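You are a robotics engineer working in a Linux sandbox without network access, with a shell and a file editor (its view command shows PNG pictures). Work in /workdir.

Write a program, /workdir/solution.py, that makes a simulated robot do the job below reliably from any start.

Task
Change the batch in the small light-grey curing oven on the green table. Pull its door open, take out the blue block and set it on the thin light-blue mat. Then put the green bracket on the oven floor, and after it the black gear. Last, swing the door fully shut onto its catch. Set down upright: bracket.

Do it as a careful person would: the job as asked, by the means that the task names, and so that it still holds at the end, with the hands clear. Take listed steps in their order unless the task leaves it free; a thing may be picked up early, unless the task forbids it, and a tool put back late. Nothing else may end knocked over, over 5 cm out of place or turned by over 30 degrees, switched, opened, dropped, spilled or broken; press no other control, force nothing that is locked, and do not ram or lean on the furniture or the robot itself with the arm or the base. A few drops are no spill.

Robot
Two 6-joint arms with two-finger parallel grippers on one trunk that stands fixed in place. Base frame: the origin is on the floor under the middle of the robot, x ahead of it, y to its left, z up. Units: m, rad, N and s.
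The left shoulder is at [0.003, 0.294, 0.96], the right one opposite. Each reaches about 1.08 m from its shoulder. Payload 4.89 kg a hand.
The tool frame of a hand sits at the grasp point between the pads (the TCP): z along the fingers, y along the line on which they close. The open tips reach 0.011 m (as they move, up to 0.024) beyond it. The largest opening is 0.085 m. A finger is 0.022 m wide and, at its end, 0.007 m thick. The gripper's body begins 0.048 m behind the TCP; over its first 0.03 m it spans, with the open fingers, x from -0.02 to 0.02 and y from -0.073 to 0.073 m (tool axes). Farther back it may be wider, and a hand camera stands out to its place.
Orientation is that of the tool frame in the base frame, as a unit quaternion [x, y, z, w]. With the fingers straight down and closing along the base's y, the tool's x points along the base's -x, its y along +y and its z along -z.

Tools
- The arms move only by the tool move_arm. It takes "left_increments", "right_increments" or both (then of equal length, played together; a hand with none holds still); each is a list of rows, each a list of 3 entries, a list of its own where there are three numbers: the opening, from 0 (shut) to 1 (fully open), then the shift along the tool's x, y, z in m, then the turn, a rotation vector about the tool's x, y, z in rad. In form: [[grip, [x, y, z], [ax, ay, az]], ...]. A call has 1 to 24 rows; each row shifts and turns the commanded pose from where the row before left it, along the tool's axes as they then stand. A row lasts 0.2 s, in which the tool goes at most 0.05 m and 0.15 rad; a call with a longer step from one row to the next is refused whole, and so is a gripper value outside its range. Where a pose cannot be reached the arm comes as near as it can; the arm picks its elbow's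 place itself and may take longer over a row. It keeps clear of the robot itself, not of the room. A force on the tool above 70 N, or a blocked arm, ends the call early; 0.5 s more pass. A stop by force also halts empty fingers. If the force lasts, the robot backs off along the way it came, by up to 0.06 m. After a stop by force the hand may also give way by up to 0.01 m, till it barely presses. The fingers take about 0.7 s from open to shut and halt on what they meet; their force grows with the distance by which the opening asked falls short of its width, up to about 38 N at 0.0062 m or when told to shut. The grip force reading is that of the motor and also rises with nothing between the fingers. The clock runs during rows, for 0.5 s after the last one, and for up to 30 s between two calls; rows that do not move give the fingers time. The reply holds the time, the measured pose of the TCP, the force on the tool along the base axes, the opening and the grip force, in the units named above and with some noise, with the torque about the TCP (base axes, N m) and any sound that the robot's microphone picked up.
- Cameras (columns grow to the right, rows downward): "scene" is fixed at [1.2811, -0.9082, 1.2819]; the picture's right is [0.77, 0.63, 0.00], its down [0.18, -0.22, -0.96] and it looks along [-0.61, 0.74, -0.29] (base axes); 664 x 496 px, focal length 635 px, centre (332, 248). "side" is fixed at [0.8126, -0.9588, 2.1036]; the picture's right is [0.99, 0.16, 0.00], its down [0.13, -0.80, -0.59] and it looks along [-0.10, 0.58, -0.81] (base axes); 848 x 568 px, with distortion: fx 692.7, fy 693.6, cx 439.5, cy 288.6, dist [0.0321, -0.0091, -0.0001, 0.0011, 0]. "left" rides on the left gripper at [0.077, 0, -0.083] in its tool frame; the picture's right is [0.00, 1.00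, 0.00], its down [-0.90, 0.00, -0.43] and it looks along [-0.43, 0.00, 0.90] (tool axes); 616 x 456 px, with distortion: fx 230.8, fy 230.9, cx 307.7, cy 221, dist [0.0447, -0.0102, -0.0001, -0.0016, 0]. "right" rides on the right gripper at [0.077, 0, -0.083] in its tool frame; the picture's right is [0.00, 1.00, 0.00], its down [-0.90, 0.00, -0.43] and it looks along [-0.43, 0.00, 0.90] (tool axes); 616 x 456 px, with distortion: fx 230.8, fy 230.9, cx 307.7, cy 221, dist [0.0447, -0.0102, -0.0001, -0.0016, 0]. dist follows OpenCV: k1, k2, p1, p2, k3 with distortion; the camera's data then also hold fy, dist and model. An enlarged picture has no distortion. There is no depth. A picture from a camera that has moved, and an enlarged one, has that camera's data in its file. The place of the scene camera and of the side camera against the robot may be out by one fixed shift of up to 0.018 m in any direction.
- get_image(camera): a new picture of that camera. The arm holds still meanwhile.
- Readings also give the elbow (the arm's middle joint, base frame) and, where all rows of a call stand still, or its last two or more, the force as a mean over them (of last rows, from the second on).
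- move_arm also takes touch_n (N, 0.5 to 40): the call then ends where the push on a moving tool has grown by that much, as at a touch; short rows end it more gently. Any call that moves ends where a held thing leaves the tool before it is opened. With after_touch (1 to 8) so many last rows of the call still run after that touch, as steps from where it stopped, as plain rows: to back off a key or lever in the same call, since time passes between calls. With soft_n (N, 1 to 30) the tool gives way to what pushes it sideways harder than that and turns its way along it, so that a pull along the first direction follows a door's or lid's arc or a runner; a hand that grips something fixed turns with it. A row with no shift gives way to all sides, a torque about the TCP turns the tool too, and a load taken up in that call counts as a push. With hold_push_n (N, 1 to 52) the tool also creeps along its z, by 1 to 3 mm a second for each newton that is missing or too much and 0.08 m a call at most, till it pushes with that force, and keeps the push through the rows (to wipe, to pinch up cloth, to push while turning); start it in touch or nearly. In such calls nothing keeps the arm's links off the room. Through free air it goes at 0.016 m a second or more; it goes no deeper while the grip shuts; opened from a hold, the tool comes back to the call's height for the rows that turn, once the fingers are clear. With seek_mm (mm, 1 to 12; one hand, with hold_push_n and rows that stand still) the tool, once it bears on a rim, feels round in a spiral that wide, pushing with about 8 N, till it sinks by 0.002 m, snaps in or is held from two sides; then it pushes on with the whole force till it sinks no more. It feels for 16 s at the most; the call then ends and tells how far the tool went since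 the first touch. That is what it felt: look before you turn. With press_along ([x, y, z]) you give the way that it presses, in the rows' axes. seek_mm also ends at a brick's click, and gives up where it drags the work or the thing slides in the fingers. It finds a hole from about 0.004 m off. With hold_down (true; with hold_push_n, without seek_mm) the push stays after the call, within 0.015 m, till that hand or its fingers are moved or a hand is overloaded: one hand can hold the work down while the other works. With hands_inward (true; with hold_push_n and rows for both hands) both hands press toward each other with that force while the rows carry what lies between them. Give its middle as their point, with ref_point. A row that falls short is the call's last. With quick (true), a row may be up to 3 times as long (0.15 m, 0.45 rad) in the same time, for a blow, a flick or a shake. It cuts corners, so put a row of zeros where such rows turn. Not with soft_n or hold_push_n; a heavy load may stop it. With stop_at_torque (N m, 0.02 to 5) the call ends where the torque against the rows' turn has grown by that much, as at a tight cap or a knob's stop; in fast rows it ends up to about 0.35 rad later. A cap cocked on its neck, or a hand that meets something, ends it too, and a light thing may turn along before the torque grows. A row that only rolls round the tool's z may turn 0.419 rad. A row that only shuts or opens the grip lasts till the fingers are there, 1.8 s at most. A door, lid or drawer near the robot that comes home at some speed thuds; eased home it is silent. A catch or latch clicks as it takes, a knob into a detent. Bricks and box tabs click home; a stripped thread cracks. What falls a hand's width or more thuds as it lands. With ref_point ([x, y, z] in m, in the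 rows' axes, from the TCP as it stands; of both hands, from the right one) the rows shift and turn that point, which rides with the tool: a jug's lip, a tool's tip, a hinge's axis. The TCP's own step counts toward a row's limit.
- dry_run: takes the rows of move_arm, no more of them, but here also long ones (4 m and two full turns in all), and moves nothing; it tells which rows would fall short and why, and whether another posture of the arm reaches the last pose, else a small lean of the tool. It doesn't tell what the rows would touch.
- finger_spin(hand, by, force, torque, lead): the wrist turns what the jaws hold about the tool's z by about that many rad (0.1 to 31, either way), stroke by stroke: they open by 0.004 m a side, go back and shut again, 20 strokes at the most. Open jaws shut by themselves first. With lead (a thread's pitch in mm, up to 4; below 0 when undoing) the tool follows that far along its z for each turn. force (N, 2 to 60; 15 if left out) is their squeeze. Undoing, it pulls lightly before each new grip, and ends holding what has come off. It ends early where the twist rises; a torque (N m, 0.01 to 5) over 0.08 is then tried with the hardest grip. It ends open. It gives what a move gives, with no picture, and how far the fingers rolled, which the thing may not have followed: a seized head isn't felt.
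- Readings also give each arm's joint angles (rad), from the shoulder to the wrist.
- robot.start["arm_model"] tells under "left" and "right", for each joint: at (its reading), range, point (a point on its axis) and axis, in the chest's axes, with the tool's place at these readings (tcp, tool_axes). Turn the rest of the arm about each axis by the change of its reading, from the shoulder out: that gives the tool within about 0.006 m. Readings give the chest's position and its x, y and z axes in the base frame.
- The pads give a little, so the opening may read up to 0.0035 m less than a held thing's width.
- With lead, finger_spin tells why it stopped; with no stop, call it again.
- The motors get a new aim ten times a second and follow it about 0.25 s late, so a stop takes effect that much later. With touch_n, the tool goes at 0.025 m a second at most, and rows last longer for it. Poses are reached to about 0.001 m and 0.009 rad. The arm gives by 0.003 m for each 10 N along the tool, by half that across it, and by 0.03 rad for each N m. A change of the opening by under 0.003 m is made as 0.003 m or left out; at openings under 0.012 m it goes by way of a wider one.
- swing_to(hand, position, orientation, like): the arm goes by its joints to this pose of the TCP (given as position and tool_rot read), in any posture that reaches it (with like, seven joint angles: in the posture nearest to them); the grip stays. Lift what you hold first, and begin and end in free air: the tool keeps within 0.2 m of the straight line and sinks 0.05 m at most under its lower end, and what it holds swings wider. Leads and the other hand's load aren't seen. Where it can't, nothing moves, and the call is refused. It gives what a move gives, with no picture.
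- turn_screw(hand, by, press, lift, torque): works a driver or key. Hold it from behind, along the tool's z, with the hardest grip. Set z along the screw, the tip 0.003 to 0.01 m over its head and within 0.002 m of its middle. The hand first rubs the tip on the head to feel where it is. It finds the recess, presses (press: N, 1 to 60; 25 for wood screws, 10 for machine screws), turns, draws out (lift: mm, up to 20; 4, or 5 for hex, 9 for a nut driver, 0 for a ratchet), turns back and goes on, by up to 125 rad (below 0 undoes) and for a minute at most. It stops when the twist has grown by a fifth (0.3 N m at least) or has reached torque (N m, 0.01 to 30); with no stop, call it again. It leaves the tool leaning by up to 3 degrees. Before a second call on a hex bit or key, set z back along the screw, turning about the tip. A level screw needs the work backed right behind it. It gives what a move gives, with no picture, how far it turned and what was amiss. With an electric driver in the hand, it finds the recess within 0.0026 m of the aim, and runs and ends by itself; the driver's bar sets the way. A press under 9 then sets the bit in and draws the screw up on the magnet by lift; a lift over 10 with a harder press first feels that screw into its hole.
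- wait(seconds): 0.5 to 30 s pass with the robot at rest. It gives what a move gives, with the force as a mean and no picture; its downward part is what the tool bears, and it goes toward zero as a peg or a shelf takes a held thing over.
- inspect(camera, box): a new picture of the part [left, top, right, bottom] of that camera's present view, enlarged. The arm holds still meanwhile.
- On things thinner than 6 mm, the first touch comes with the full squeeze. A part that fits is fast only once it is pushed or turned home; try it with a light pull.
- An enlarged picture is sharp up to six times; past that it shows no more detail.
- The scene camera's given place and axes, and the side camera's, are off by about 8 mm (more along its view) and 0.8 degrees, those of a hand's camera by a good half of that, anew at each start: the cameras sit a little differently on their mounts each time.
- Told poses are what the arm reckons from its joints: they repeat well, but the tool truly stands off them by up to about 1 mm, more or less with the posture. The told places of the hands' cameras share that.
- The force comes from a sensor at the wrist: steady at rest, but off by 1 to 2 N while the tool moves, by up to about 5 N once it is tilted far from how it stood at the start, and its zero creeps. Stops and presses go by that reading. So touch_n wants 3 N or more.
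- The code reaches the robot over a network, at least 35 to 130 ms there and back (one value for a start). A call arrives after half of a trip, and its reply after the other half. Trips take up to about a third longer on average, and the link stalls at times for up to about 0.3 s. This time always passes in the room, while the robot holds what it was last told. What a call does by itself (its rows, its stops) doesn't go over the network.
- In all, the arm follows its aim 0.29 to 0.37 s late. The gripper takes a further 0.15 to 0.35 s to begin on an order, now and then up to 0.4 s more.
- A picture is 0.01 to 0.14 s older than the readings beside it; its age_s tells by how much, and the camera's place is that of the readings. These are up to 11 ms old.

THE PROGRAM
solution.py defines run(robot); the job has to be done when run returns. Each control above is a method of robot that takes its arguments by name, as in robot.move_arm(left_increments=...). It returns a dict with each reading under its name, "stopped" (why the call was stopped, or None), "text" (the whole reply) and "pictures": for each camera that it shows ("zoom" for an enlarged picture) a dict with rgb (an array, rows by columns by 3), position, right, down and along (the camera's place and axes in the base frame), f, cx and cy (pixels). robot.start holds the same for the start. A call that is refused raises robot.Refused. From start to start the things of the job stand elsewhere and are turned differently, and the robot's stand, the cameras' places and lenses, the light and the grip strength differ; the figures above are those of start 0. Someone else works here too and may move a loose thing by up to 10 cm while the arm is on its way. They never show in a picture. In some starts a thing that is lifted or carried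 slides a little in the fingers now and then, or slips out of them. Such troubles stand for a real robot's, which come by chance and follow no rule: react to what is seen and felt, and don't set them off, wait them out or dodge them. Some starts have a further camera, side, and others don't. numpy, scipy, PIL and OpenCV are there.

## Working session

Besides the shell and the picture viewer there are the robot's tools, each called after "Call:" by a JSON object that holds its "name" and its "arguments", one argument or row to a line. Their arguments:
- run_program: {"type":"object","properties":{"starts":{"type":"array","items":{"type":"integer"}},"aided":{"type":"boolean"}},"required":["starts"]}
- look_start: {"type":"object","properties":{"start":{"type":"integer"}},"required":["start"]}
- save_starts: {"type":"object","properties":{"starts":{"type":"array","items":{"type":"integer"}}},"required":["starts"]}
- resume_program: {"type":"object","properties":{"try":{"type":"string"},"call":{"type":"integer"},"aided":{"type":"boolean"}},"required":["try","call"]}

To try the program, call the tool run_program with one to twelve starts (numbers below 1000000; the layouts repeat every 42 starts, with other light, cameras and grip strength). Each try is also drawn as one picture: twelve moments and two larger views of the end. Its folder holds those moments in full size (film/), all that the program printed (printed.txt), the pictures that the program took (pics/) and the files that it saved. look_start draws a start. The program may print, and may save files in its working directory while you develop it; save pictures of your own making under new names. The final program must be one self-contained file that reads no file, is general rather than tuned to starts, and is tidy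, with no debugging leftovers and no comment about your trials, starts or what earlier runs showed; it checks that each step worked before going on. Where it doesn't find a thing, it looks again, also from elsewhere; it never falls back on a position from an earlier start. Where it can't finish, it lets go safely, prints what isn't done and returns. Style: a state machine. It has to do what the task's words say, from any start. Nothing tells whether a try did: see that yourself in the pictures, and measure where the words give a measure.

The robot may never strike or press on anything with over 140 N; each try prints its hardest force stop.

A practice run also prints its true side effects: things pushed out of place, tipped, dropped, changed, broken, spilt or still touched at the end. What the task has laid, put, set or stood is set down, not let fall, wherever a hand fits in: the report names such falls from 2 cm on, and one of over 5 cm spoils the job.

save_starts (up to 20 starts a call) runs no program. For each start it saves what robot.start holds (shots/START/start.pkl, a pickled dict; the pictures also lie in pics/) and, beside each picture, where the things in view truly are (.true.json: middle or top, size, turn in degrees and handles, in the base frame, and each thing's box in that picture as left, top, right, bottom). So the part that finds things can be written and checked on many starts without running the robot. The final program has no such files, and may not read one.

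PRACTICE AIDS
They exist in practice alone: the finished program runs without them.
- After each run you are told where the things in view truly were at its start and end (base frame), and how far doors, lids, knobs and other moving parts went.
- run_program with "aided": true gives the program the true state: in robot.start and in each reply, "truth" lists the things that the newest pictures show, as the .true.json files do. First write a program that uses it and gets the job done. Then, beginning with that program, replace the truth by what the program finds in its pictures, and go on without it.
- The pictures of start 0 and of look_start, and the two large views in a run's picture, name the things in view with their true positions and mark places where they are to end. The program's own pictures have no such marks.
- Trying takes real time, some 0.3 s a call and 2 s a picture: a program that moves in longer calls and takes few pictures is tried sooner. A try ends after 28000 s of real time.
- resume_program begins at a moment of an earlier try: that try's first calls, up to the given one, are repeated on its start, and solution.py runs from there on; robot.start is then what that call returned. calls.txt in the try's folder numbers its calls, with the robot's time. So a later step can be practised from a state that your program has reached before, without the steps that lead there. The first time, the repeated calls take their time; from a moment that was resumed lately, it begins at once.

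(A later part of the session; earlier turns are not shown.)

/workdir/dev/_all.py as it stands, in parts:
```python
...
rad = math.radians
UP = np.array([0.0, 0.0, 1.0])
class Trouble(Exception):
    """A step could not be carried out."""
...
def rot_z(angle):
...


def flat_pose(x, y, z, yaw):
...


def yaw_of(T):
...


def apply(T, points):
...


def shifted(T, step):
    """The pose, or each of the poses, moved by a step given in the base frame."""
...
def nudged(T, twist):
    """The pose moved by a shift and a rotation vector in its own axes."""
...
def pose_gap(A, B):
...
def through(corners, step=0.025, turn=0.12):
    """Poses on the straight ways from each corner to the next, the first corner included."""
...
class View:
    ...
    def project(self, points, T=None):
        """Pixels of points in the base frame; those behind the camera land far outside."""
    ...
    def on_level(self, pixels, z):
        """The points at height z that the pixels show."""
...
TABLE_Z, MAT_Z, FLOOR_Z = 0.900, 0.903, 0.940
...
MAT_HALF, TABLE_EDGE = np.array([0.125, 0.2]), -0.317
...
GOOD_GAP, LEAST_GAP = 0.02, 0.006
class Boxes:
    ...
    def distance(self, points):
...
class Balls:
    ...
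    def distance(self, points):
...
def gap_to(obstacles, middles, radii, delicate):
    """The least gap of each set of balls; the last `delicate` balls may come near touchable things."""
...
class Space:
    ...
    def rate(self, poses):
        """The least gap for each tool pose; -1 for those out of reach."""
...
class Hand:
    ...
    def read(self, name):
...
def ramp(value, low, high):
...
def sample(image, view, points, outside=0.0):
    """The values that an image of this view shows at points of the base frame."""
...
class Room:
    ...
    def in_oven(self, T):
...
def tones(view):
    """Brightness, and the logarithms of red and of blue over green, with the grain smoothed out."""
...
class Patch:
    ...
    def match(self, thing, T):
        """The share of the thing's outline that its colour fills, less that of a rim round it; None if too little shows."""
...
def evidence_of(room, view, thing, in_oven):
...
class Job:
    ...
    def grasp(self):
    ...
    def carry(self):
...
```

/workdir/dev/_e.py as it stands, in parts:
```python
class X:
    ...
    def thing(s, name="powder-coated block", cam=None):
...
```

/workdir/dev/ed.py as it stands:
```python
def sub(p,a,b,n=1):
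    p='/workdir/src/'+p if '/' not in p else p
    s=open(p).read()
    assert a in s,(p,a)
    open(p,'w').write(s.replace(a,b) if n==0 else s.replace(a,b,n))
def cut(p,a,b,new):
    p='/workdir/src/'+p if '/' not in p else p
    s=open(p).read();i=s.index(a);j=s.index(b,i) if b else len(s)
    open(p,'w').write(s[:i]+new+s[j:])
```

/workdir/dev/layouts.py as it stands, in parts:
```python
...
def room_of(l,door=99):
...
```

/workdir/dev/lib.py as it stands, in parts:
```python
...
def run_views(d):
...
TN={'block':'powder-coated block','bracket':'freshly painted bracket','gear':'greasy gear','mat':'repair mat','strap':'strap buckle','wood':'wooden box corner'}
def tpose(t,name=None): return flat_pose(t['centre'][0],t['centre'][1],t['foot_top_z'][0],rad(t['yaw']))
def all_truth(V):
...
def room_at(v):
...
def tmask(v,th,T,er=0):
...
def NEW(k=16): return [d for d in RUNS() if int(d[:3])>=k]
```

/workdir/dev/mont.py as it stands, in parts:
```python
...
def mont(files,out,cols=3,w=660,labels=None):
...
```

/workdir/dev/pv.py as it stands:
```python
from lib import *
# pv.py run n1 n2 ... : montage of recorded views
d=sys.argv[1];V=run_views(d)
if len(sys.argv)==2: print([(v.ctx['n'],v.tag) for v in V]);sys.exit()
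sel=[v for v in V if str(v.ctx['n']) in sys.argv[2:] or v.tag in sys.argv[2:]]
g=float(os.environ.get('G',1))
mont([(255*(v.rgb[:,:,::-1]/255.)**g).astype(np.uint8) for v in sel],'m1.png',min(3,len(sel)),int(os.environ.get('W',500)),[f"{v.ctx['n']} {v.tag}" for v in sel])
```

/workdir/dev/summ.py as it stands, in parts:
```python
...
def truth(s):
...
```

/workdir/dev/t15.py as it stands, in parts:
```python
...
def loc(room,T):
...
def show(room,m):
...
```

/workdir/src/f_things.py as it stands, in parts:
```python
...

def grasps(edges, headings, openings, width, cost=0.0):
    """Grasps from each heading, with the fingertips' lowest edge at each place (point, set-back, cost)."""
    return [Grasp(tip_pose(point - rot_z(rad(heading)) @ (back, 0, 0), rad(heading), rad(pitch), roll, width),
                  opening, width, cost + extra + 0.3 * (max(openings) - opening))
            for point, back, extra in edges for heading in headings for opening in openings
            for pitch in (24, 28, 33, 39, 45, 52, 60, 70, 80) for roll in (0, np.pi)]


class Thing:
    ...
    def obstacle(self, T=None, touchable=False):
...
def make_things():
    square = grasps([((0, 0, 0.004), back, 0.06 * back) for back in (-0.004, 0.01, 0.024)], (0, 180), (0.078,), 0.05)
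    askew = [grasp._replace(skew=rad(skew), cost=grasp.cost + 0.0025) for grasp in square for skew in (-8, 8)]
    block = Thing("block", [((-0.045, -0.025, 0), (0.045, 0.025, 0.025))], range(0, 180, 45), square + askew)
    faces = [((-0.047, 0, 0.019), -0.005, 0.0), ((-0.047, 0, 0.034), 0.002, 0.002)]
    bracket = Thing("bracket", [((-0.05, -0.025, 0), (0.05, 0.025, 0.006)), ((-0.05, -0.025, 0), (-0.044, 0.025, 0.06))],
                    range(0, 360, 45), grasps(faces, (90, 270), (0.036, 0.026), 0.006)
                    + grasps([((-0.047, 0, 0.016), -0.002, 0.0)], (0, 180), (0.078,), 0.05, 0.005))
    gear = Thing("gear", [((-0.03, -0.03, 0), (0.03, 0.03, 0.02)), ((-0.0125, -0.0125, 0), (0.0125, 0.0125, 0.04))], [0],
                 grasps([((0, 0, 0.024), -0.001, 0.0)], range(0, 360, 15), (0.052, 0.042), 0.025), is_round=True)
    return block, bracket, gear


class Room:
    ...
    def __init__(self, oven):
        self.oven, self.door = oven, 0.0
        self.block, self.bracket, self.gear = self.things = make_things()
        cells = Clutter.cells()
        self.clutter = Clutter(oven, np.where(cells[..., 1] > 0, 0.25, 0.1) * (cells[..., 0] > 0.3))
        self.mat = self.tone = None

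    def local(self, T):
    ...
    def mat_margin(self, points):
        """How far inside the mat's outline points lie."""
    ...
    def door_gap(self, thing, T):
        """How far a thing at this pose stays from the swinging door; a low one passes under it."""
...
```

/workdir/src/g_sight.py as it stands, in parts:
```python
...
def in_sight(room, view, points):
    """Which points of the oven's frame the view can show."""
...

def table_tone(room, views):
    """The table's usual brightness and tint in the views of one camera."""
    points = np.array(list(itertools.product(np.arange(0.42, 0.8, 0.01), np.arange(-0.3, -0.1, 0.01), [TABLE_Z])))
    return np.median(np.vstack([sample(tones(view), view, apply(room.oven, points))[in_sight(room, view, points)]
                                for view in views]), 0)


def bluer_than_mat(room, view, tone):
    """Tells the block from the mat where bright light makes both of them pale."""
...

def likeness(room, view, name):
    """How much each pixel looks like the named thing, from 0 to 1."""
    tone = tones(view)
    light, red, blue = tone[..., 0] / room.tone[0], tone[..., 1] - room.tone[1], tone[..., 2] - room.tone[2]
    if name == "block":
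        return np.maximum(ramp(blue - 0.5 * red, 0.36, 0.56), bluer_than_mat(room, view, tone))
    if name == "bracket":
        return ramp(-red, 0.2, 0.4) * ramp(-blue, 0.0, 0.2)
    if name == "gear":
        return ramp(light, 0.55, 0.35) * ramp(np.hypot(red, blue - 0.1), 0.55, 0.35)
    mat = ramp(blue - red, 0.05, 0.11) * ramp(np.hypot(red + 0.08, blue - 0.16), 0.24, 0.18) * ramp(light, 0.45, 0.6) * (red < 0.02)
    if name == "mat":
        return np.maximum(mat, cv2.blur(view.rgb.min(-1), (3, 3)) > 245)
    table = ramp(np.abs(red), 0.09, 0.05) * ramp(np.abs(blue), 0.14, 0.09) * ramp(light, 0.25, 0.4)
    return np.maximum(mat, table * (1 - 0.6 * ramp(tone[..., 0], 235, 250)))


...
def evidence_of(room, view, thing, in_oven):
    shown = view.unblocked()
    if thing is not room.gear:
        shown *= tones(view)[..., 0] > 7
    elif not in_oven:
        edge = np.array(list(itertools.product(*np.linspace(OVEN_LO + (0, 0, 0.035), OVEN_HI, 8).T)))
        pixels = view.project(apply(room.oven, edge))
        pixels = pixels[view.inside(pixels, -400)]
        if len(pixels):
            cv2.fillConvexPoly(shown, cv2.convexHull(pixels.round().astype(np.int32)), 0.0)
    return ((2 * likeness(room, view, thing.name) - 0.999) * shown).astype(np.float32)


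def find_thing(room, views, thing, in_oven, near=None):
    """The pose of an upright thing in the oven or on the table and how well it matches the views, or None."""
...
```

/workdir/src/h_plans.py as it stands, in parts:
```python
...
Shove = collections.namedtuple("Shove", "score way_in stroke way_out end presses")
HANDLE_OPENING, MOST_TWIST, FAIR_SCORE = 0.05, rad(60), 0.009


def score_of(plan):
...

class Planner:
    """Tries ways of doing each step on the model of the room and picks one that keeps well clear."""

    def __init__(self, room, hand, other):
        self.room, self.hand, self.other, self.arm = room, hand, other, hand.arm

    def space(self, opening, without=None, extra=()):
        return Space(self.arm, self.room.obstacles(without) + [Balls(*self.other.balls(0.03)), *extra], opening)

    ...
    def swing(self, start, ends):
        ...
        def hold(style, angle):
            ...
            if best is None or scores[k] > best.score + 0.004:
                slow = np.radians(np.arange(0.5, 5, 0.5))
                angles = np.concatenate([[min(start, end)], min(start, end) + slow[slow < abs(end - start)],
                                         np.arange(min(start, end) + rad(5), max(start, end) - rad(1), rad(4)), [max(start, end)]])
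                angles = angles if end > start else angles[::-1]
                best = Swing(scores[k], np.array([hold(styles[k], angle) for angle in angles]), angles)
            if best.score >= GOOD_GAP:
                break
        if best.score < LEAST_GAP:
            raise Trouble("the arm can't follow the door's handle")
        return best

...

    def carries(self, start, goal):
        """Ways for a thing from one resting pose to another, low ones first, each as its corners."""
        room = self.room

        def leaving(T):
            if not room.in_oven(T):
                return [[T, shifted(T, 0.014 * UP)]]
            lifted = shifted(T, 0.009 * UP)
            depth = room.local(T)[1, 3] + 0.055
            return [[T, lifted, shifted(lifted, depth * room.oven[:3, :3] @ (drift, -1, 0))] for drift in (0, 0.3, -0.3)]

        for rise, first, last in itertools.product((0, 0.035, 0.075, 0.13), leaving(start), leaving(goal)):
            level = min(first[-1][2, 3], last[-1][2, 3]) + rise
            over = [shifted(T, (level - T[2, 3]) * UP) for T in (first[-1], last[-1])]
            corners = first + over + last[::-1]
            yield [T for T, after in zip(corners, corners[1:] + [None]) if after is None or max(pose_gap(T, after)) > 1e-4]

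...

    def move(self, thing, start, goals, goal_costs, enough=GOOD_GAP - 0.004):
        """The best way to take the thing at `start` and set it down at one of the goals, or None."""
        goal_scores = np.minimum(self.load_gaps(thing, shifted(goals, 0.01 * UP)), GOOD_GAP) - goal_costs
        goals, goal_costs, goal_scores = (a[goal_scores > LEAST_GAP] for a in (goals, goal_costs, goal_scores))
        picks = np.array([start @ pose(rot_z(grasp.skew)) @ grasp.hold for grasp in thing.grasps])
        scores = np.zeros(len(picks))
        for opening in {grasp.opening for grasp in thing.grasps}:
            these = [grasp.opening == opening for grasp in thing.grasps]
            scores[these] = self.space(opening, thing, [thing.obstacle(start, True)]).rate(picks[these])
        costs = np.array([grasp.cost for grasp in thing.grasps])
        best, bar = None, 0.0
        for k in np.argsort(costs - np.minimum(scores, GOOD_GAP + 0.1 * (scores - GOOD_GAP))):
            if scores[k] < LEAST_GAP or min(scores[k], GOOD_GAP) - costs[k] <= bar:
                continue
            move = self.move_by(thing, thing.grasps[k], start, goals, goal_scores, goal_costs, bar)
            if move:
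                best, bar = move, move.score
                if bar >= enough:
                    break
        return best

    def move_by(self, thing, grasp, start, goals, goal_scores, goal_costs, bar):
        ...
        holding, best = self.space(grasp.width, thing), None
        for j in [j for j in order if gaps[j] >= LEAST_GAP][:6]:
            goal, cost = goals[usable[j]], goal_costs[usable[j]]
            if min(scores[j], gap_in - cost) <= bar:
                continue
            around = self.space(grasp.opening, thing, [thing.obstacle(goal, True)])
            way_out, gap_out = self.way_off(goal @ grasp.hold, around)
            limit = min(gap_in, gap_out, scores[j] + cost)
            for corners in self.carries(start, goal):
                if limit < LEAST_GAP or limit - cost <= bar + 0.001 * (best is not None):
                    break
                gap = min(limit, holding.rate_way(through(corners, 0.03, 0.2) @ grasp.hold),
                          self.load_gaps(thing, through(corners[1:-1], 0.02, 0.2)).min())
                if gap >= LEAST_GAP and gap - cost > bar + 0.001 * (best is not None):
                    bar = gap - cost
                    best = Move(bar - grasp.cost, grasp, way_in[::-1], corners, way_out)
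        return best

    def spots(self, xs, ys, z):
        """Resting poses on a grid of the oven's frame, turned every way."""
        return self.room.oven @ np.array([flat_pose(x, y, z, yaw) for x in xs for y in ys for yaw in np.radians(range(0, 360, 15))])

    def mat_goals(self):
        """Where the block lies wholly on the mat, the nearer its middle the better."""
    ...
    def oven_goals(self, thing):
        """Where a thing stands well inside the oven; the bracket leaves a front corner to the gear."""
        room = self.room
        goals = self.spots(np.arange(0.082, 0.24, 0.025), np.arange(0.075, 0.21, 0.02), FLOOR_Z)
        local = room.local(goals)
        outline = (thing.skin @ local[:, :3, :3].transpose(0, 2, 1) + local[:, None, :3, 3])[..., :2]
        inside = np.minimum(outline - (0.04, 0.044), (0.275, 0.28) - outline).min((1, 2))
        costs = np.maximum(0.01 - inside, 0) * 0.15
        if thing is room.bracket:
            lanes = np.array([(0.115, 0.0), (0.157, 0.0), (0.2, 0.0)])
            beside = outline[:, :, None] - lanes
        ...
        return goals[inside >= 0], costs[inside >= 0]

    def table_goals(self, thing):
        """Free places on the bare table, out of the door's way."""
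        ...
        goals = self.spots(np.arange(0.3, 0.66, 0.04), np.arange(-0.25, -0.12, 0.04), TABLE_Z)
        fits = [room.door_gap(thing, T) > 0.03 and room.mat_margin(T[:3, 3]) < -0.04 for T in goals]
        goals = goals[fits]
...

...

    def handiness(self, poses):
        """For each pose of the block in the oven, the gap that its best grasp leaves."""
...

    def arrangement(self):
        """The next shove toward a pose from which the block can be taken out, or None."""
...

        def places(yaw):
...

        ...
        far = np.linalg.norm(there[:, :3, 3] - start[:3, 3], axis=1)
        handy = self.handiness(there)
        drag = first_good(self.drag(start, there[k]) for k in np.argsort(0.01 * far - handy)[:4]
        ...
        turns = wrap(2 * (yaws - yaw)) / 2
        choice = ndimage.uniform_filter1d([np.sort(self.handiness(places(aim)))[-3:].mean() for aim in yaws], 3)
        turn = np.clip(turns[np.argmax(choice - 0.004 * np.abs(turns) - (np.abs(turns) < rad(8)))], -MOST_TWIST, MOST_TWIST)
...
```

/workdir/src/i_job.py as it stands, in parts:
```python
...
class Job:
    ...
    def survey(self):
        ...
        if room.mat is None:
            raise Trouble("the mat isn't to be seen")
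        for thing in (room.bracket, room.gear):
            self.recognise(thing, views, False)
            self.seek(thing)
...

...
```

```bash
cd /workdir/dev; cat > t23.py <<'EOF'
import re,glob,sys
for f in sorted(sum((glob.glob(f'/workdir/runs/{p}*/moves.txt') for p in sys.argv[1:]),[])):
    cur=None;out=[]
    for l in open(f):
        if l.startswith('plan '): cur=[' '.join(l.split()[1:7])];out.append(cur)
        m=re.match(r"  truth (lifted|carried) err \[(.*?)\] (\S+)deg h=(\S+) \{'tilt': (\d+)",l)
        if m: e=[round(float(x)) for x in m[2].split()];cur.append((e,int(m[5])))
        if l.startswith('set down dz'): cur.append('dz%.0f'%(float(l.split()[3])*1000))
        if 'left the tool' in l and l.startswith('TROUBLE'): cur.append('LOST')
    for c in out:
        E=[x for x in c[1:] if isinstance(x,tuple)]
        if 'LOST' in c or any(e[0][2]<-4 or e[1]>2 or max(abs(a-b) for a,b in zip(e[0],E[0][0]))>3 for e in E):
            print(f.split('/')[3][4:],c[0],' '.join(f'{x[0][0]},{x[0][1]},{x[0][2]}/{x[1]}' if isinstance(x,tuple) else x for x in c[1:]))
EOF
python3 t23.py 016 017; grep -B9 "TROUBLE the fingertips" ../runs/017_start{4,13}/moves.txt | cut -c20-200; grep -h "still there" ../runs/017*/moves.txt | tr -d '()[],' | sed 's/array//' | awk '{printf "%s %s,%s %.2f | ",substr($3,1,2),$4,$5,$6} END{print ""}' | fold -w 200
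```

```text
start0 block 16mm p33 h112 w0.05 z0.949 -3,1,0/0 0,0,-9/1 0,0,-10/1 0,0,-9/1 dz9
start1 gear 18mm p52u h105 w0.025 z0.949 0,1,-1/0 1,1,-1/0 0,2,-2/0 1,0,-11/0 dz11
start11 bracket 11mm p45u h105 w0.05 z0.989 0,0,-16/8 -1,0,-16/8 0,-1,-16/9 0,0,-17/9
start6 gear 18mm p52u h105 w0.025 z0.949 0,2,-1/0 0,1,-7/0 -1,1,-7/0 0,1,-7/0 dz7
start8 block 19mm p52u h105 w0.05 z0.949 0,1,0/0 0,0,1/0 0,1,0/0 0,1,-4/4 dz5
start8 bracket 20mm p24 h135 w0.006 z0.989 -1,1,0/0 -1,1,0/0 -1,0,0/0 -1,1,1/0 -1,0,-5/3 dz4
start8 gear 19mm p52 h90 w0.025 z0.949 0,1,0/0 LOST
moves.txt-== choose block [53] cpu=10
moves.txt-== plan block [53] cpu=10
moves.txt-== shove block [53] cpu=10
moves.txt-shove drag 0.02 (0.100,0.070,0.940,139)
moves.txt-  [54] t=91.1 r n=1  off=0.6mm/0.005 F=[ 1.7  1.  -2.3] w=0.0000 gf=22.9  
moves.txt-  truth check err [1.  1.6 0. ] -1deg h=0.025 {'tilt': 0}
moves.txt-still there block (array([0.5, 0. ]), 0.9961108410306271, 0.9956458635703919)
moves.txt-  [57] t=105.3 r n=11 ['touch_n'] off=0.4mm/0.005 F=[ 1.5  0.4 -2.2] w=0.0000 gf=23.8  
moves.txt-  [58] t=108.2 r n=11 ['touch_n'] off=1.8mm/0.009 F=[2.3 1.4 1.1] w=0.0000 gf=23.6  
moves.txt:TROUBLE the fingertips didn't meet the block

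/moves.txt-== choose block [53] cpu=10
/moves.txt-== plan block [53] cpu=10
/moves.txt-== shove block [53] cpu=12
/moves.txt-shove drag 0.02 (0.190,0.135,0.940,155)
/moves.txt-  [54] t=86.2 r n=3  off=1.1mm/0.005 F=[ 0.  -1.7  0.8] w=0.0000 gf=34.1  
/moves.txt-  truth check err [-2.2 -4.2  0. ] 6deg h=0.025 {'tilt': 0}
/moves.txt-still there block (array([ 0. , -0.5]), 0.9845408038152234, 0.9834480637003241)
/moves.txt-  [57] t=98.9 r n=10 ['touch_n'] off=1.2mm/0.003 F=[-1.3 -2.2  0.8] w=0.0000 gf=34.0  
/moves.txt-  [58] t=101.8 r n=11 ['touch_n'] off=1.5mm/0.003 F=[-1.1 -2.3  1.3] w=0.0000 gf=34.1  
/moves.txt:TROUBLE the fingertips didn't meet the block
bl -1.5,0.5 0.89 | bl -1.5,-0.5 0.98 | bl -1.,-2. 0.86 | br -0.5,0. 0.93 | br -0.5,-0.5 0.91 | ge -0.5,0. 0.90 | ge 0.5,-1.5 0.92 | bl 0.,0. 0.93 | bl 1.,0. 0.97 | bl 1.,0. 0.95 | br 0.5,0. 0.97 | br 
0.,1. 0.93 | ge 0.,-3.5 0.92 | ge -1.,-2. 0.79 | bl 0.5,1. 0.96 | bl 0.,0.5 0.98 | bl 0.,2. 0.98 | br -1.,0. 0.93 | br -1.,-1.5 0.86 | bl -0.5,0. 0.97 | bl 0.,1. 1.00 | bl 0.,0.5 0.96 | br -0.5,1. 0.9
5 | br -0.5,1. 0.98 | ge 1.5,2.5 0.90 | ge 2.,4. 0.91 | bl 0.,-0.5 0.98 | bl 1.5,0. 0.92 | bl 0.5,0.5 0.97 | bl -0.5,0.5 0.99 | bl -1.5,0. 0.97 | bl -1.5,0.5 0.95 | br 0.5,0.5 0.96 | br -0.5,1. 0.94 |
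 ge 0.,1. 0.91 | ge 0.,-0.5 0.94 | bl -0.5,2. 0.93 | bl -3.,-1.5 0.95 | bl 1.,-0.5 0.94 | bl 1.,0. 0.96 | bl -1.5,-1.5 0.96 | bl -0.5,-1.5 0.93 | br -0.5,1. 0.81 | br -2.5,0.5 0.89 | ge -1.,0. 0.89 | 
ge -1.,-2. 0.75 | bl 0.5,0. 1.00 | bl 0.,1. 0.98 | bl -0.5,2.5 1.00 | bl -1.,2.5 0.93 | br 0.,-0.5 0.95 | br -0.5,1. 0.95 | ge 0.5,-3.5 0.90 | ge 0.5,-2.5 0.85 | bl 2.,-1. 0.98 | bl 3.,2. 0.96 | br -1
.,-0.5 0.96 | br -1.5,0. 0.96 | ge 0.5,-1.5 0.92 | ge 0.5,-2.5 0.82 | bl 3.,0.5 0.91 | bl -0.5,0. 0.99 | bl 0.,-2. 0.97 | br -0.5,-0.5 0.93 | br -1.,-2. 0.94 | ge -0.5,0.5 0.80 | ge -1.5,1.5 0.96 | ge
 -1.,0. 0.90 | ge -0.5,1. 0.85 | bl -1.,-1. 0.98 | bl -0.5,0. 0.99 | bl -1.5,-2.5 0.99 | br 0.,0. 0.96 | br 0.,0.5 0.98 | ge -10.,13. 0.48 | ge -9.5,3.5 0.46 | 
```

```bash
cd /workdir; grep -A12 "TROUBLE the fingertips" runs/017_start13/moves.txt | grep -v "^  \[" | cut -c1-150; grep -h "^found block\|^shove" runs/017_start{13,4}/moves.txt; grep -A16 "^plan gear" runs/017_start9/moves.txt | cut -c1-160; for s in 1 3 4 6 8 9 10 12 13; do grep -A1 "touch_n.*stopped" runs/017_start$s/moves.txt | grep -B1 hold_push | grep touch_n | sed 's/.*off=\([0-9.]*\)mm.*row \([0-9]*\).*/\1:\2/' | tr '\n' ' '; done; cd dev; python3 pv.py 017_start9 | tr -d "'"
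```

```text
TROUBLE the fingertips didn't meet the block
== recover block [58] cpu=12
== choose block [59] cpu=12
== locate block [59] cpu=12
found block (0.214,0.289,0.940,163) q=0.95 err [-4.3  1.   0. ] -1deg h=0.025
== choose block [65] cpu=12
== plan block [65] cpu=12
== shove block [65] cpu=14
shove drag 0.006 (0.190,0.135,0.940,163)
found block (0.229,0.214,0.940,155) q=0.99 err [-2.2 -4.2  0. ] 6deg h=0.025
shove drag 0.02 (0.190,0.135,0.940,155)
found block (0.214,0.289,0.940,163) q=0.95 err [-4.3  1.   0. ] -1deg h=0.025
shove drag 0.006 (0.190,0.135,0.940,163)
found block (0.193,0.139,0.940,163) q=0.99 err [-2.   0.8  0. ] -0deg h=0.025
shove twist 0.02 (0.224,0.181,0.940,125)
found block (0.222,0.173,0.940,-61) q=0.95 err [1.5 0.8 0. ] -2deg h=0.025
shove drag 0.019 (0.160,0.100,0.940,-61)
found block (0.165,0.105,0.940,117) q=0.95 err [-2.1 -0.   0. ] 0deg h=0.025
found block (0.232,-0.171,0.903,-90) q=0.88 err [0.7 2.3 0. ] 0deg h=0.025
found block (0.233,-0.173,0.903,90) q=0.73 err [ 1.1 -1.2  0. ] 1deg h=0.025
found block (0.081,0.245,0.940,139) q=0.99 err [1.  1.6 0. ] -1deg h=0.025
shove drag 0.02 (0.100,0.070,0.940,139)
found block (0.099,0.168,0.940,140) q=0.98 err [-1.2  1.2  0. ] -2deg h=0.025
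shove drag 0.02 (0.100,0.070,0.940,140)
found block (0.099,0.072,0.940,135) q=0.83 err [-1.2  1.   0. ] 1deg h=0.025
found block (0.216,-0.160,0.903,105) q=0.99 err [0.2 0.7 0. ] 1deg h=0.025
found block (0.216,-0.161,0.903,105) q=1.00 err [1.6 0.8 0. ] 1deg h=0.025
plan gear 18mm p52u h75 w0.025 z0.949 (0.296,-0.238,0.900,45) -> (0.132,0.075,0.940,-165)
== approach gear [130] cpu=13
  [131] t=239.6 r n=24  off=0.8mm/0.002 F=[0.9 0.6 0. ] w=0.0000 gf=21.8  
  [132] t=243.8 r n=17  off=1.4mm/0.006 F=[ 0.3 -0.3 -0.7] w=0.0000 gf=21.8  
  [133] t=245.5 r n=1  off=1.4mm/0.007 F=[ 0.8 -0.2 -0.6] w=0.0525 gf=0.2  
  truth check err [-15.5  -8.9   0. ] -0deg h=0.040 {'tilt': 0}
still there gear (array([-10.,  13.]), 0.48426411195641966, 0.8022339027595269)
  [136] t=251.3 r n=5 ['touch_n'] off=1.1mm/0.007 F=[ 0.7 -0.4 -0.1] w=0.0525 gf=0.1  
  truth check err [-15.5  -8.9   0. ] -0deg h=0.040 {'tilt': 0}
still there gear (array([-9.5,  3.5]), 0.4555895851515472, 0.575628806546097)
== grasp gear [138] cpu=13
  [139] t=254.0 r n=1  off=1.7mm/0.005 F=[ 1.8 -0.6  0.5] w=0.0255 gf=26.8  
== carry gear [139] cpu=13
  [140] t=255.6 r n=4  off=1.4mm/0.005 F=[ 0.5 -0.4 -3.7] w=0.0255 gf=26.9  
  truth lifted err [ -8.6 -14.3  -1.4] -0deg h=0.040 {'tilt': 0}
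  [143] t=261.8 r n=22  off=0.4mm/0.007 F=[ 0.2  0.4 -3. ] w=0.0255 gf=27.2  
  truth carried err [ -7.5 -14.3  -1.5] 0deg h=0.040 {'tilt': 1}
8.1:9 7.3:9 7.6:7 8.0:7 7.7:10 8.2:9 7.8:10 6.6:9 7.4:10 7.8:9 7.6:7 [(5, survey), (8, survey), (11, survey), (14, survey), (17, survey), (20, close), (23, close), (26, close), (29, close), (44, door), (47, door), (50, inside), (53, inside), (56, check), (63, inside), (66, inside), (70, check), (73, check), (77, lifted), (80, carried), (83, carried), (86, carried), (93, close), (96, close), (101, check), (104, check), (108, lifted), (111, carried), (114, carried), (117, carried), (120, carried), (127, inside), (130, inside), (135, check), (138, check), (142, lifted), (145, carried), (148, carried), (151, carried), (158, inside), (161, inside), (164, inside), (167, inside), (170, close), (173, close), (188, door), (191, door)]
```

```bash
cd /workdir/dev; grep "VISION FAIL" ../runs/017*/moves.txt; cat > lk.py <<'EOF'
from lib import *
# lk.py thing run:n ... : picture, likeness with true outline
ims=[];lab=[]
for a in sys.argv[2:]:
    d,n=a.split(':');v=[v for v in run_views(d) if v.ctx['n']==int(n)][0];room=room_at(v);th=getattr(room,sys.argv[1])
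    t=v.truth.get(TN[th.name]);T=tpose(t) if t else th.T
    e=evidence_of(room,v,th,room.in_oven(T));c=v.project(T[:3,3]+(0,0,.02)).round().astype(int);R=int(os.environ.get('R',90))
    m=tmask(v,th,T).astype(np.uint8);cs,_=cv2.findContours(m,cv2.RETR_LIST,cv2.CHAIN_APPROX_NONE)
    A=(255*(v.rgb[:,:,::-1]/255.)**0.6).astype(np.uint8);B=cv2.cvtColor(((e+1)*127).astype(np.uint8),cv2.COLOR_GRAY2BGR);cv2.drawContours(B,cs,-1,(0,0,255),1)
    crop=lambda im:cv2.resize(cv2.getRectSubPix(im,(2*R,2*R),(float(c[0]),float(c[1]))),(300,300))
    ims.append(np.hstack([crop(A),crop(B)]));lab.append(a[4:])
    to=tones(v)[tmask(v,th,T,1)]
    print(a,room.tone.round(2),np.percentile(to,(10,50,90),axis=0).T.round(2).tolist())
mont(ims,'m1.png',2 if len(ims)<7 else 3,500,lab)
EOF
python3 pv.py 017_start4 | tr -d "'" | grep -o "([0-9]*, inside)" | tr '\n' ' '; python3 pv.py 017_start3 | tr -d "'" | grep -o "([0-9]*, inside)" | tr '\n' ' '
```

```text
../runs/017_start3/moves.txt:VISION FAIL block 65
../runs/017_start3/moves.txt:VISION FAIL block 92
../runs/017_start3/moves.txt:VISION FAIL block 105
../runs/017_start4/moves.txt:VISION FAIL bracket 139
../runs/017_start4/moves.txt:VISION FAIL bracket 176
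(50, inside) (53, inside) (62, inside) (65, inside) (75, inside) (78, inside) (136, inside) (139, inside) (167, inside) (170, inside) (173, inside) (176, inside) (49, inside) (52, inside) (62, inside) (65, inside) (75, inside) (78, inside) (89, inside) (92, inside) (102, inside) (105, inside) (162, inside) (165, inside) (192, inside) (195, inside) (198, inside) (201, inside) 
```

```bash
cd /workdir/dev; python3 lk.py block 017_start3:62 017_start3:65 017_start3:89 017_start3:92; cp m1.png m2.png; R=60 python3 lk.py bracket 017_start4:136 017_start4:139 017_start4:173 017_start4:176; python3 -c "
import cv2,numpy as np;cv2.imwrite('m1.png',np.vstack([cv2.imread('m2.png'),cv2.imread('m1.png')]))"
```

```text
017_start3:62 [ 1.8295e+02 -7.0000e-02 -1.2000e-01] [[176.76, 225.55, 255.16], [-0.33, -0.25, -0.18], [0.17, 0.26, 0.39]]
017_start3:65 [ 1.8295e+02 -7.0000e-02 -1.2000e-01] [[144.52, 222.24, 255.78], [-0.34, -0.27, -0.18], [0.15, 0.29, 0.41]]
017_start3:89 [ 1.8295e+02 -7.0000e-02 -1.2000e-01] [[202.85, 242.39, 255.74], [-0.33, -0.24, -0.18], [0.14, 0.23, 0.35]]
017_start3:92 [ 1.8295e+02 -7.0000e-02 -1.2000e-01] [[177.97, 219.58, 251.6], [-0.32, -0.25, -0.18], [0.18, 0.26, 0.37]]
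017_start4:136 [ 1.6973e+02 -2.0000e-02 -1.6000e-01] [[2.56, 4.07, 6.54], [-0.77, -0.44, -0.1], [-0.72, -0.41, -0.11]]
017_start4:139 [ 1.6973e+02 -2.0000e-02 -1.6000e-01] [[2.79, 4.24, 6.43], [-0.87, -0.53, -0.1], [-0.81, -0.47, -0.11]]
017_start4:173 [ 1.6973e+02 -2.0000e-02 -1.6000e-01] [[2.83, 4.25, 8.25], [-0.93, -0.46, -0.1], [-0.87, -0.46, -0.11]]
017_start4:176 [ 1.6973e+02 -2.0000e-02 -1.6000e-01] [[2.28, 3.54, 5.63], [-0.69, -0.37, 0.01], [-0.68, -0.34, -0.02]]
```

View /workdir/dev/m1.png

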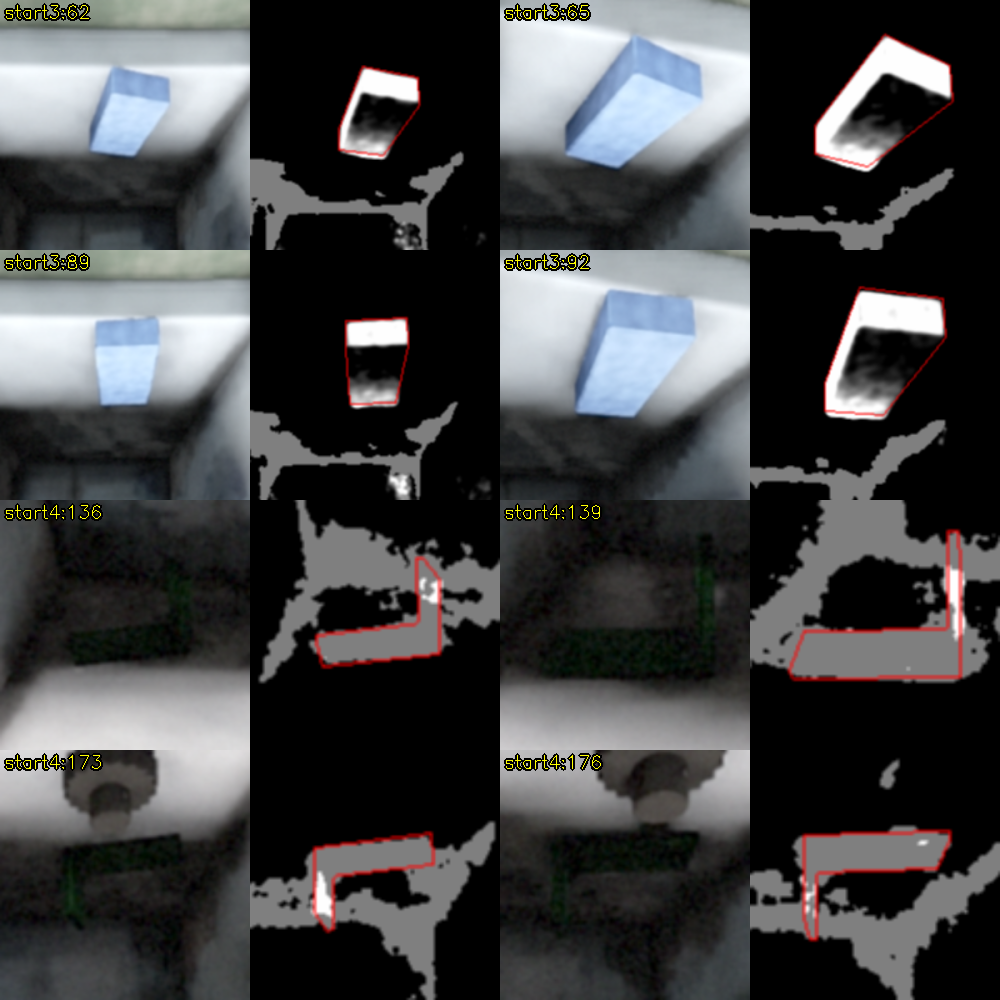

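```bash
cd /workdir; python3 - <<'EOF'
import sys; sys.path.insert(0,'dev')
from ed import *
cut('g_sight.py','def table_tone(room, views):','def likeness(','''def usual_tone(room, views, points):
    """The usual brightness and tint at points of the oven's frame, in the views of one camera."""
    return np.median(np.vstack([sample(tones(view), view, apply(room.oven, points))[in_sight(room, view, points)]
                                for view in views]), 0)


def table_tone(room, views):
    return usual_tone(room, views, np.array(list(itertools.product(np.arange(0.42, 0.8, 0.01), np.arange(-0.3, -0.1, 0.01), [TABLE_Z]))))


def mat_tone(room, views):
    points = np.array(list(itertools.product(*np.linspace(-0.9 * MAT_HALF, 0.9 * MAT_HALF, 21).T, [0.0])))
    return usual_tone(room, views, apply(room.local(room.mat), points))


''')
sub('g_sight.py','''        return np.maximum(ramp(blue - 0.5 * red, 0.36, 0.56), bluer_than_mat(room, view, tone))
''','''        pale = ramp(tone[..., 2] - room.mat_tone[2], 0.04, 0.08) * ramp(tone[..., 2] + 0.4 * tone[..., 1], -0.01, 0.02)
        return np.maximum(ramp(blue - 0.5 * red, 0.36, 0.56), pale * ramp(tone[..., 0] / room.mat_tone[0], 0.6, 0.75))
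''')
sub('g_sight.py','tones(view)[..., 0] > 7','tones(view)[..., 0] > 2.5')
sub('f_things.py','self.mat = self.tone = None','self.mat = self.tone = self.mat_tone = None')
sub('i_job.py','''            raise Trouble("the mat isn't to be seen")
''','''            raise Trouble("the mat isn't to be seen")
        room.mat_tone = mat_tone(room, views)
''')
EOF
cd dev; cat >> lib.py <<'EOF'
def load_run(d):
    "views with the final mounts, and a room factory"
    V=run_views(d);c=V[-1].ctx
    for v in V: v.T=nudged(v.told,c['mounts'][v.camera])
    r=room_at(V[-1]);mt=mat_tone(r,[v for v in V if v.tag=='survey'])
    def at(v):
        room=room_at(v);room.oven,room.mat,room.tone,room.mat_tone=r.oven,r.mat,r.tone,mt
        return room
    return V,at
EOF
cat > t22.py <<'EOF'
from lib import *
# re-run find_thing on recorded groups of views
R=[]
for d in (sys.argv[2:] or NEW()):
    V,at=load_run(d)
    for k,g in itertools.groupby(V,key=lambda v:v.tag):
        g=list(g)
        if k not in('close','inside','search'): continue
        room=at(g[0]);th=getattr(room,sys.argv[1])
        for gg in ([g[i:i+2] for i in range(0,len(g),2)] if k!='search' else [g]):
            t=all_truth(gg).get(TN[th.name])
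            if not t or t['tilt']>5: continue
            ino=t['foot_top_z'][0]>0.93
            if ino!=(k=='inside'): continue
            if k=='close' and np.linalg.norm(gg[0].on_level(gg[0].c,0.9)[:2]-t['centre'][:2])>0.11: continue
            F=find_thing(room,gg,th,ino,tpose(t) if k!='search' else None)
            sym={'block':180,'bracket':360,'gear':1e-3}[th.name]
            if F is None: print(d,gg[0].ctx['n'],k,'None');continue
            e=(F[0][:2,3]-t['centre'][:2])@room.oven[:2,:2]*1000;a=(math.degrees(yaw_of(F[0]))-t['yaw']+sym/2)%sym-sym/2
            R.append((ino,*e,a,F[1]))
            if F[1]<0.72 or np.hypot(*e)>6 or abs(a)>5: print(f'{d}:{gg[0].ctx["n"]} {k} {e[0]:.0f},{e[1]:.0f},{a:.0f} {F[1]:.2f} y={room.local(F[0])[1,3]:.2f}')
R=np.array(R)
for i in(0,1): r=R[R[:,0]==i][:,1:];print('oven' if i else 'table',len(r),'mean',r.mean(0).round(2),'sd',r.std(0).round(2))
EOF
for t in block bracket gear; do echo $t; python3 t22.py $t; done
```

```text
block
017_start1:50 inside -4,6,3 0.93 y=0.13
table 35 mean [ 0.05  0.5  -0.1   0.93] sd [1.64 1.4  0.89 0.08]
oven 31 mean [-0.62  1.52  0.34  0.97] sd [1.67 2.05 1.51 0.03]
bracket
017_start12:124 inside -2,1,1 0.64 y=0.20
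017_start12:154 inside -2,3,4 0.56 y=0.20
017_start12:160 inside -4,2,1 0.56 y=0.20
017_start4:136 inside 0,4,-0 0.62 y=0.20
017_start4:167 inside 0,7,-1 0.48 y=0.20
017_start4:173 inside 1,10,-2 0.54 y=0.21
017_start6:116 inside -0,8,-3 0.73 y=0.18
017_start6:147 inside 0,5,-4 0.71 y=0.18
017_start6:153 inside -0,7,-1 0.68 y=0.18
017_start8:178 inside -2,6,2 0.95 y=0.12
017_start8:184 inside -2,6,2 0.95 y=0.12
table 24 mean [0.36 0.03 0.09 0.97] sd [1.62 0.96 0.67 0.01]
oven 37 mean [-1.35  4.25 -0.11  0.84] sd [1.15 1.76 1.84 0.14]
gear
017_start1:153 inside -2,3,0 0.68 y=0.08
017_start1:159 inside -2,2,0 0.67 y=0.08
017_start12:154 inside -1,-0,-0 0.69 y=0.07
017_start12:160 inside -1,-0,-0 0.69 y=0.07
017_start13:193 inside -1,3,-0 0.71 y=0.08
017_start13:199 inside -2,2,-0 0.69 y=0.08
017_start3:192 inside 0,4,0 0.71 y=0.08
017_start3:198 inside -0,5,0 0.71 y=0.08
017_start6:147 inside 2,3,0 0.70 y=0.08
017_start6:153 inside 2,3,0 0.71 y=0.08
017_start8:178 inside 1,4,0 0.71 y=0.08
017_start8:184 inside 1,6,0 0.70 y=0.08
017_start9:158 inside -1,2,0 0.69 y=0.09
017_start9:164 inside -1,1,0 0.68 y=0.09
table 20 mean [ 0.54 -0.5   0.    0.88] sd [1.09 1.22 0.   0.03]
oven 27 mean [-0.45  2.86 -0.    0.72] sd [0.96 1.42 0.   0.03]
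```

```bash
cd /workdir; python3 - <<'EOF'
import sys,re; sys.path.insert(0,'dev')
from ed import *
sub('f_things.py','''grasps(faces, (90, 270), (0.036, 0.026), 0.006)
                    + grasps([((-0.047, 0, 0.016), -0.002, 0.0)], (0, 180), (0.078,), 0.05, 0.005))''','''grasps(faces, (90, 270), (0.036, 0.026), 0.006))''')
sub('f_things.py','def grasps(edges, headings, openings, width, cost=0.0):','def grasps(edges, headings, openings, width):')
sub('f_things.py','opening, width, cost + extra + 0.3','opening, width, cost + 0.3')
sub('f_things.py','for point, back, extra in edges','for point, back, cost in edges')
cut('h_plans.py','    def carries(self, start, goal):','    def move(self','''    def first_steps(self, thing, T, lift):
        """Ways for a thing from a resting pose into the open, each as its corners."""
        room, lifted = self.room, shifted(T, lift * UP)
        if room.in_oven(T):
            depth = room.local(T)[1, 3] + 0.055
            return [[T, lifted, shifted(lifted, depth * room.oven[:3, :3] @ (drift, -1, 0))] for drift in (0, 0.3, -0.3)]
        if self.load_gaps(thing, lifted[None])[0] > GOOD_GAP - 0.004:
            return [[T, lifted]]
        aside = np.array([shifted(lifted, rot_z(angle) @ (0.03, 0, 0)) for angle in np.arange(12) * np.pi / 6])
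        return [[T, lifted], [T, lifted, aside[np.argmax(self.load_gaps(thing, aside))]]]

    def carries(self, thing, start, goal):
        """Ways for a thing from one resting pose to another, low ones first, each as its corners."""
        firsts = self.first_steps(thing, start, SAG if self.room.in_oven(start) else LIFT)
        for rise, first, last in itertools.product((0, 0.04, 0.08, 0.13), firsts, self.first_steps(thing, goal, LIFT)):
            level = min(first[-1][2, 3], last[-1][2, 3]) + rise
            over = [shifted(T, (level - T[2, 3]) * UP) for T in (first[-1], last[-1])]
            corners = first + over + last[::-1]
            yield [T for T, after in zip(corners, corners[1:] + [None]) if after is None or max(pose_gap(T, after)) > 1e-4]

    def load_gaps(self, thing, poses):
        """How clear the thing is at each of the poses, even if it has sagged in the fingers."""
        points = thing.skin @ poses[:, :3, :3].transpose(0, 2, 1) + poses[:, None, :3, 3]
        obstacles = self.room.obstacles(thing)
        return np.minimum(gap_to(obstacles, points, 0.0, len(thing.skin)),
                          gap_to([obstacle for obstacle in obstacles if not obstacle.touchable], points - SAG * UP, 0.0, 1))

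    def load_gap_along(self, thing, poses):
        """The least gap of the thing on its way; at first it only has to get no nearer to its neighbours."""
        gaps = self.load_gaps(thing, poses)
        leaving = (np.linalg.norm(poses[:, :2, 3] - poses[0, :2, 3], axis=1) < 0.025) & (gaps > gaps[0] - 0.001)
        return np.where(leaving, np.maximum(gaps, 0.013), gaps).min()

''')
sub('h_plans.py','for corners in self.carries(start, goal):','for corners in self.carries(thing, start, goal):')
sub('h_plans.py','self.load_gaps(thing, through(corners[1:-1], 0.02, 0.2)).min())','self.load_gap_along(thing, through(corners[1:-1], 0.02, 0.2)))')
sub('h_plans.py','HANDLE_OPENING, MOST_TWIST, FAIR_SCORE = 0.05, rad(60), 0.009\n','HANDLE_OPENING, MOST_TWIST, FAIR_SCORE = 0.05, rad(60), 0.009\nLIFT, SAG = 0.017, 0.009\n')
sub('h_plans.py','''        costs = np.maximum(0.01 - inside, 0) * 0.15
''','''        costs = np.maximum(0.01 - inside, 0) * 0.15 + np.maximum(local[:, 1, 3] - 0.12, 0) * 0.04
''')
cut('h_plans.py','    def handiness(self, poses):','    def arrangement','''    def handiness(self, thing, poses):
        """For each pose of the thing, the gap left by the best grasp whose fingers point into the oven."""
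        plain = [grasp for grasp in thing.grasps if grasp.cost < 0.002 and grasp.hold[2, 2] > -0.8]
        picks = poses[:, None] @ np.array([grasp.hold for grasp in plain])
        inward = picks[..., :3, 2] @ self.room.oven[:3, 1] > 0.4
        gaps = np.full(inward.shape, -1.0)
        gaps[inward] = self.space(plain[0].opening, thing).rate(picks[inward])
        return np.minimum(gaps.max(1), GOOD_GAP + 0.01)

    def staging(self, thing):
        """A move to a place on the table from which the thing is easier to put into the oven, or None."""
        goals, costs = self.table_goals(thing)
        handy = np.repeat(self.handiness(thing, goals[::TURNS]), TURNS) if thing.is_round else self.handiness(thing, goals)
        return self.move(thing, thing.T, goals, costs + np.clip(GOOD_GAP + 0.005 - handy, 0, 1) * 0.5, GOOD_GAP - 0.007)

''')
sub('h_plans.py','self.handiness(there)','self.handiness(room.block, there)')
sub('h_plans.py','self.handiness(places(aim))','self.handiness(room.block, places(aim))')
sub('h_plans.py','for yaw in np.radians(range(0, 360, 15))])','for yaw in np.arange(TURNS) * 2 * np.pi / TURNS])')
sub('h_plans.py','LIFT, SAG = 0.017, 0.009\n','LIFT, SAG, TURNS = 0.017, 0.009, 24\n')
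sub('h_plans.py','fits = [room.door_gap(thing, T) > 0.03 and room.mat_margin(T[:3, 3]) < -0.04 for T in goals]','fits = np.repeat([room.door_gap(thing, T) > 0.035 and room.mat_margin(T[:3, 3]) < -0.055 for T in goals[::TURNS]], TURNS)')
s=open('src/h_plans.py').read()
i=s.index('class Planner');s=s[:i]+s[i:].replace('LEAST_GAP','self.least')
s=s.replace('''= room, hand, other, hand.arm
''','''= room, hand, other, hand.arm
        self.least = LEAST_GAP
''');open('src/h_plans.py','w').write(s)
EOF
cat > dev/mc.py <<'EOF'
from t15 import *
from layouts import room_of
def plan_block(room,P):
    b=room.block;o=loc(room,b.T)
    for k in range(9):
        m=P.move(b,b.T,*P.mat_goals())
        if score_of(m)>FAIR_SCORE: break
        sh=P.arrangement()
        if not sh and not m:
            P.least=0.001;m=P.move(b,b.T,*P.mat_goals());sh=None if m else P.arrangement();P.least=LEAST_GAP;o+=' low'
        if not sh: o+=' stuck';break
        b.T=sh.end;o+=f" {'D' if sh.presses else 'T'}{sh.score*1000:.0f}{loc(room,b.T)}"
    b.T=m.carry[-1] if m else None
    return m,o+' => '+show(room,m)
def plan_in(room,P,th):
    o=th.name[:2]+loc(room,th.T)
    for k in range(3):
        m=P.move(th,th.T,*P.oven_goals(th))
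        if score_of(m)>=FAIR_SCORE-.002 or k==2: break
        m2=P.staging(th)
        if not m2 and not m:
            P.least=0.001;m2=P.staging(th) or P.move(th,th.T,*P.table_goals(th));P.least=LEAST_GAP;o+=' low'
        o+=f' ({show(room,m)}) stage {show(room,m2)}'
        if not m2: break
        th.T=m2.carry[-1]
    if m: th.T=m.carry[-1]
    return m,o+' => '+show(room,m)
def jog(room,th,rng):
    for _ in range(200):
        a=rng.uniform(0,7);T=shifted(th.T,rng.uniform(.02,.1)*np.array([math.cos(a),math.sin(a),0]));P=apply(room.local(T),th.skin)
        if th is room.block:
            if P[:,0].min()<.025 or P[:,0].max()>.29 or P[:,1].min()<.03 or P[:,1].max()>.35: continue
        else:
            if P[:,1].min()<-.31: continue
            obs=[o for o in room.obstacles(th) if not getattr(o,'touchable',0)]
            if min(o.distance(apply(T,th.skin)+.004*UP).min() for o in obs)<.008: continue
            T[2,3]=room.level(T[:3,3])
        th.T=T;return
if __name__=='__main__':
  mode=sys.argv[1];seed=int(sys.argv[2])
  for l in (map(int,sys.argv[3:]) if sys.argv[3:] else range(42)):
    room,P=room_of(l,103);rng=np.random.default_rng(seed*100+l);t=time.time();out=[];bad=False
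    for th in room.things:
        if mode=='block' and th is not room.block: break
        if mode=='table' and th is room.block: th.T=room.mat@flat_pose(0.03,0,0,0);continue
        if seed: jog(room,th,rng)
        m,o=plan_block(room,P) if th is room.block else plan_in(room,P,th)
        if score_of(m)<.009 or 'stage' in o or 'low' in o or o.count(' T')+o.count(' D')>4 or os.environ.get('V'): out.append(o)
    if out: print(f'{l}{P.hand.side[0]}',' | '.join(out),f'{time.time()-t:.0f}s',flush=True)
EOF
cd dev; python3 -c "import lib"; export OMP_NUM_THREADS=1 OPENBLAS_NUM_THREADS=1; (timeout 570 python3 mc.py table 0 > /tmp/a.txt 2>&1 &  sleep 3; timeout 560 python3 mc.py block 1 > /tmp/b.txt 2>&1; wait); cat /tmp/a.txt; echo; cat /tmp/b.txt
```

```text
0r br(0.78,-0.18,-90) (6mm p39u h135 z0.957 (0.11,0.12,45)) stage 8mm p60 h-60 z0.917 (0.46,-0.25,-150) => 17mm p24 h105 z0.997 (0.11,0.18,-165) 15s
2r ge(0.45,0.05,90) low (NONE) stage 5mm p80u h135 z1.047 (0.34,-0.25,75) => 17mm p45 h90 z0.957 (0.18,0.08,105) 14s
7r br(0.36,-0.28,-115) low (NONE) stage 18mm p33 h-15 z0.917 (0.34,-0.25,-105) low (NONE) stage 18mm p45 h-15 z0.917 (0.34,-0.25,-105) => NONE 5s
19r ge(0.49,0.07,-1) (NONE) stage 19mm p60u h120 z0.917 (0.42,-0.17,-15) => 17mm p45 h60 z0.957 (0.18,0.08,75) 41s
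21l br(0.42,-0.27,103) => 7mm p33u h105 z0.957 (0.13,0.16,-165) 4s
28l br(0.62,-0.21,159) (7mm p33u h105 z0.957 (0.11,0.14,-165)) stage 19mm p80u h-90 z0.917 (0.38,-0.13,180) => 15mm p28 h120 z0.957 (0.11,0.14,-150) 7s
31r ge(0.46,0.05,-26) (NONE) stage 19mm p33 h120 z0.917 (0.42,-0.21,-45) => 17mm p45 h90 z0.957 (0.18,0.08,-165) 34s
35l br(0.39,-0.24,81) => 7mm p33u h105 z0.957 (0.13,0.16,-165) 7s

7r (0.24,0.22,-25) D7(0.19,0.14,-25) T20(0.22,0.17,-55) D20(0.19,0.14,-55) T20(0.20,0.14,-65) D20(0.22,0.14,-65) T20(0.23,0.14,-75) D20(0.16,0.07,-75) => 14mm p60u h90 z0.949 (0.09,-0.16,-90) 11s
14l (0.22,0.17,41) D14(0.19,0.07,41) D20(0.13,0.07,41) T19(0.09,0.10,77) D20(0.13,0.07,77) T13(0.09,0.07,106) D20(0.16,0.07,106) => 19mm p33 h105 z0.949 (0.24,-0.15,105) 7s
16l (0.11,0.27,67) low D4(0.22,0.07,67) => 19mm p45 h90 z0.949 (0.12,-0.15,90) 6s
26l (0.15,0.29,48) low stuck => NONE 5s
29r (0.15,0.28,-24) low stuck => NONE 8s
33r (0.19,0.32,174) low stuck => NONE 8s
```

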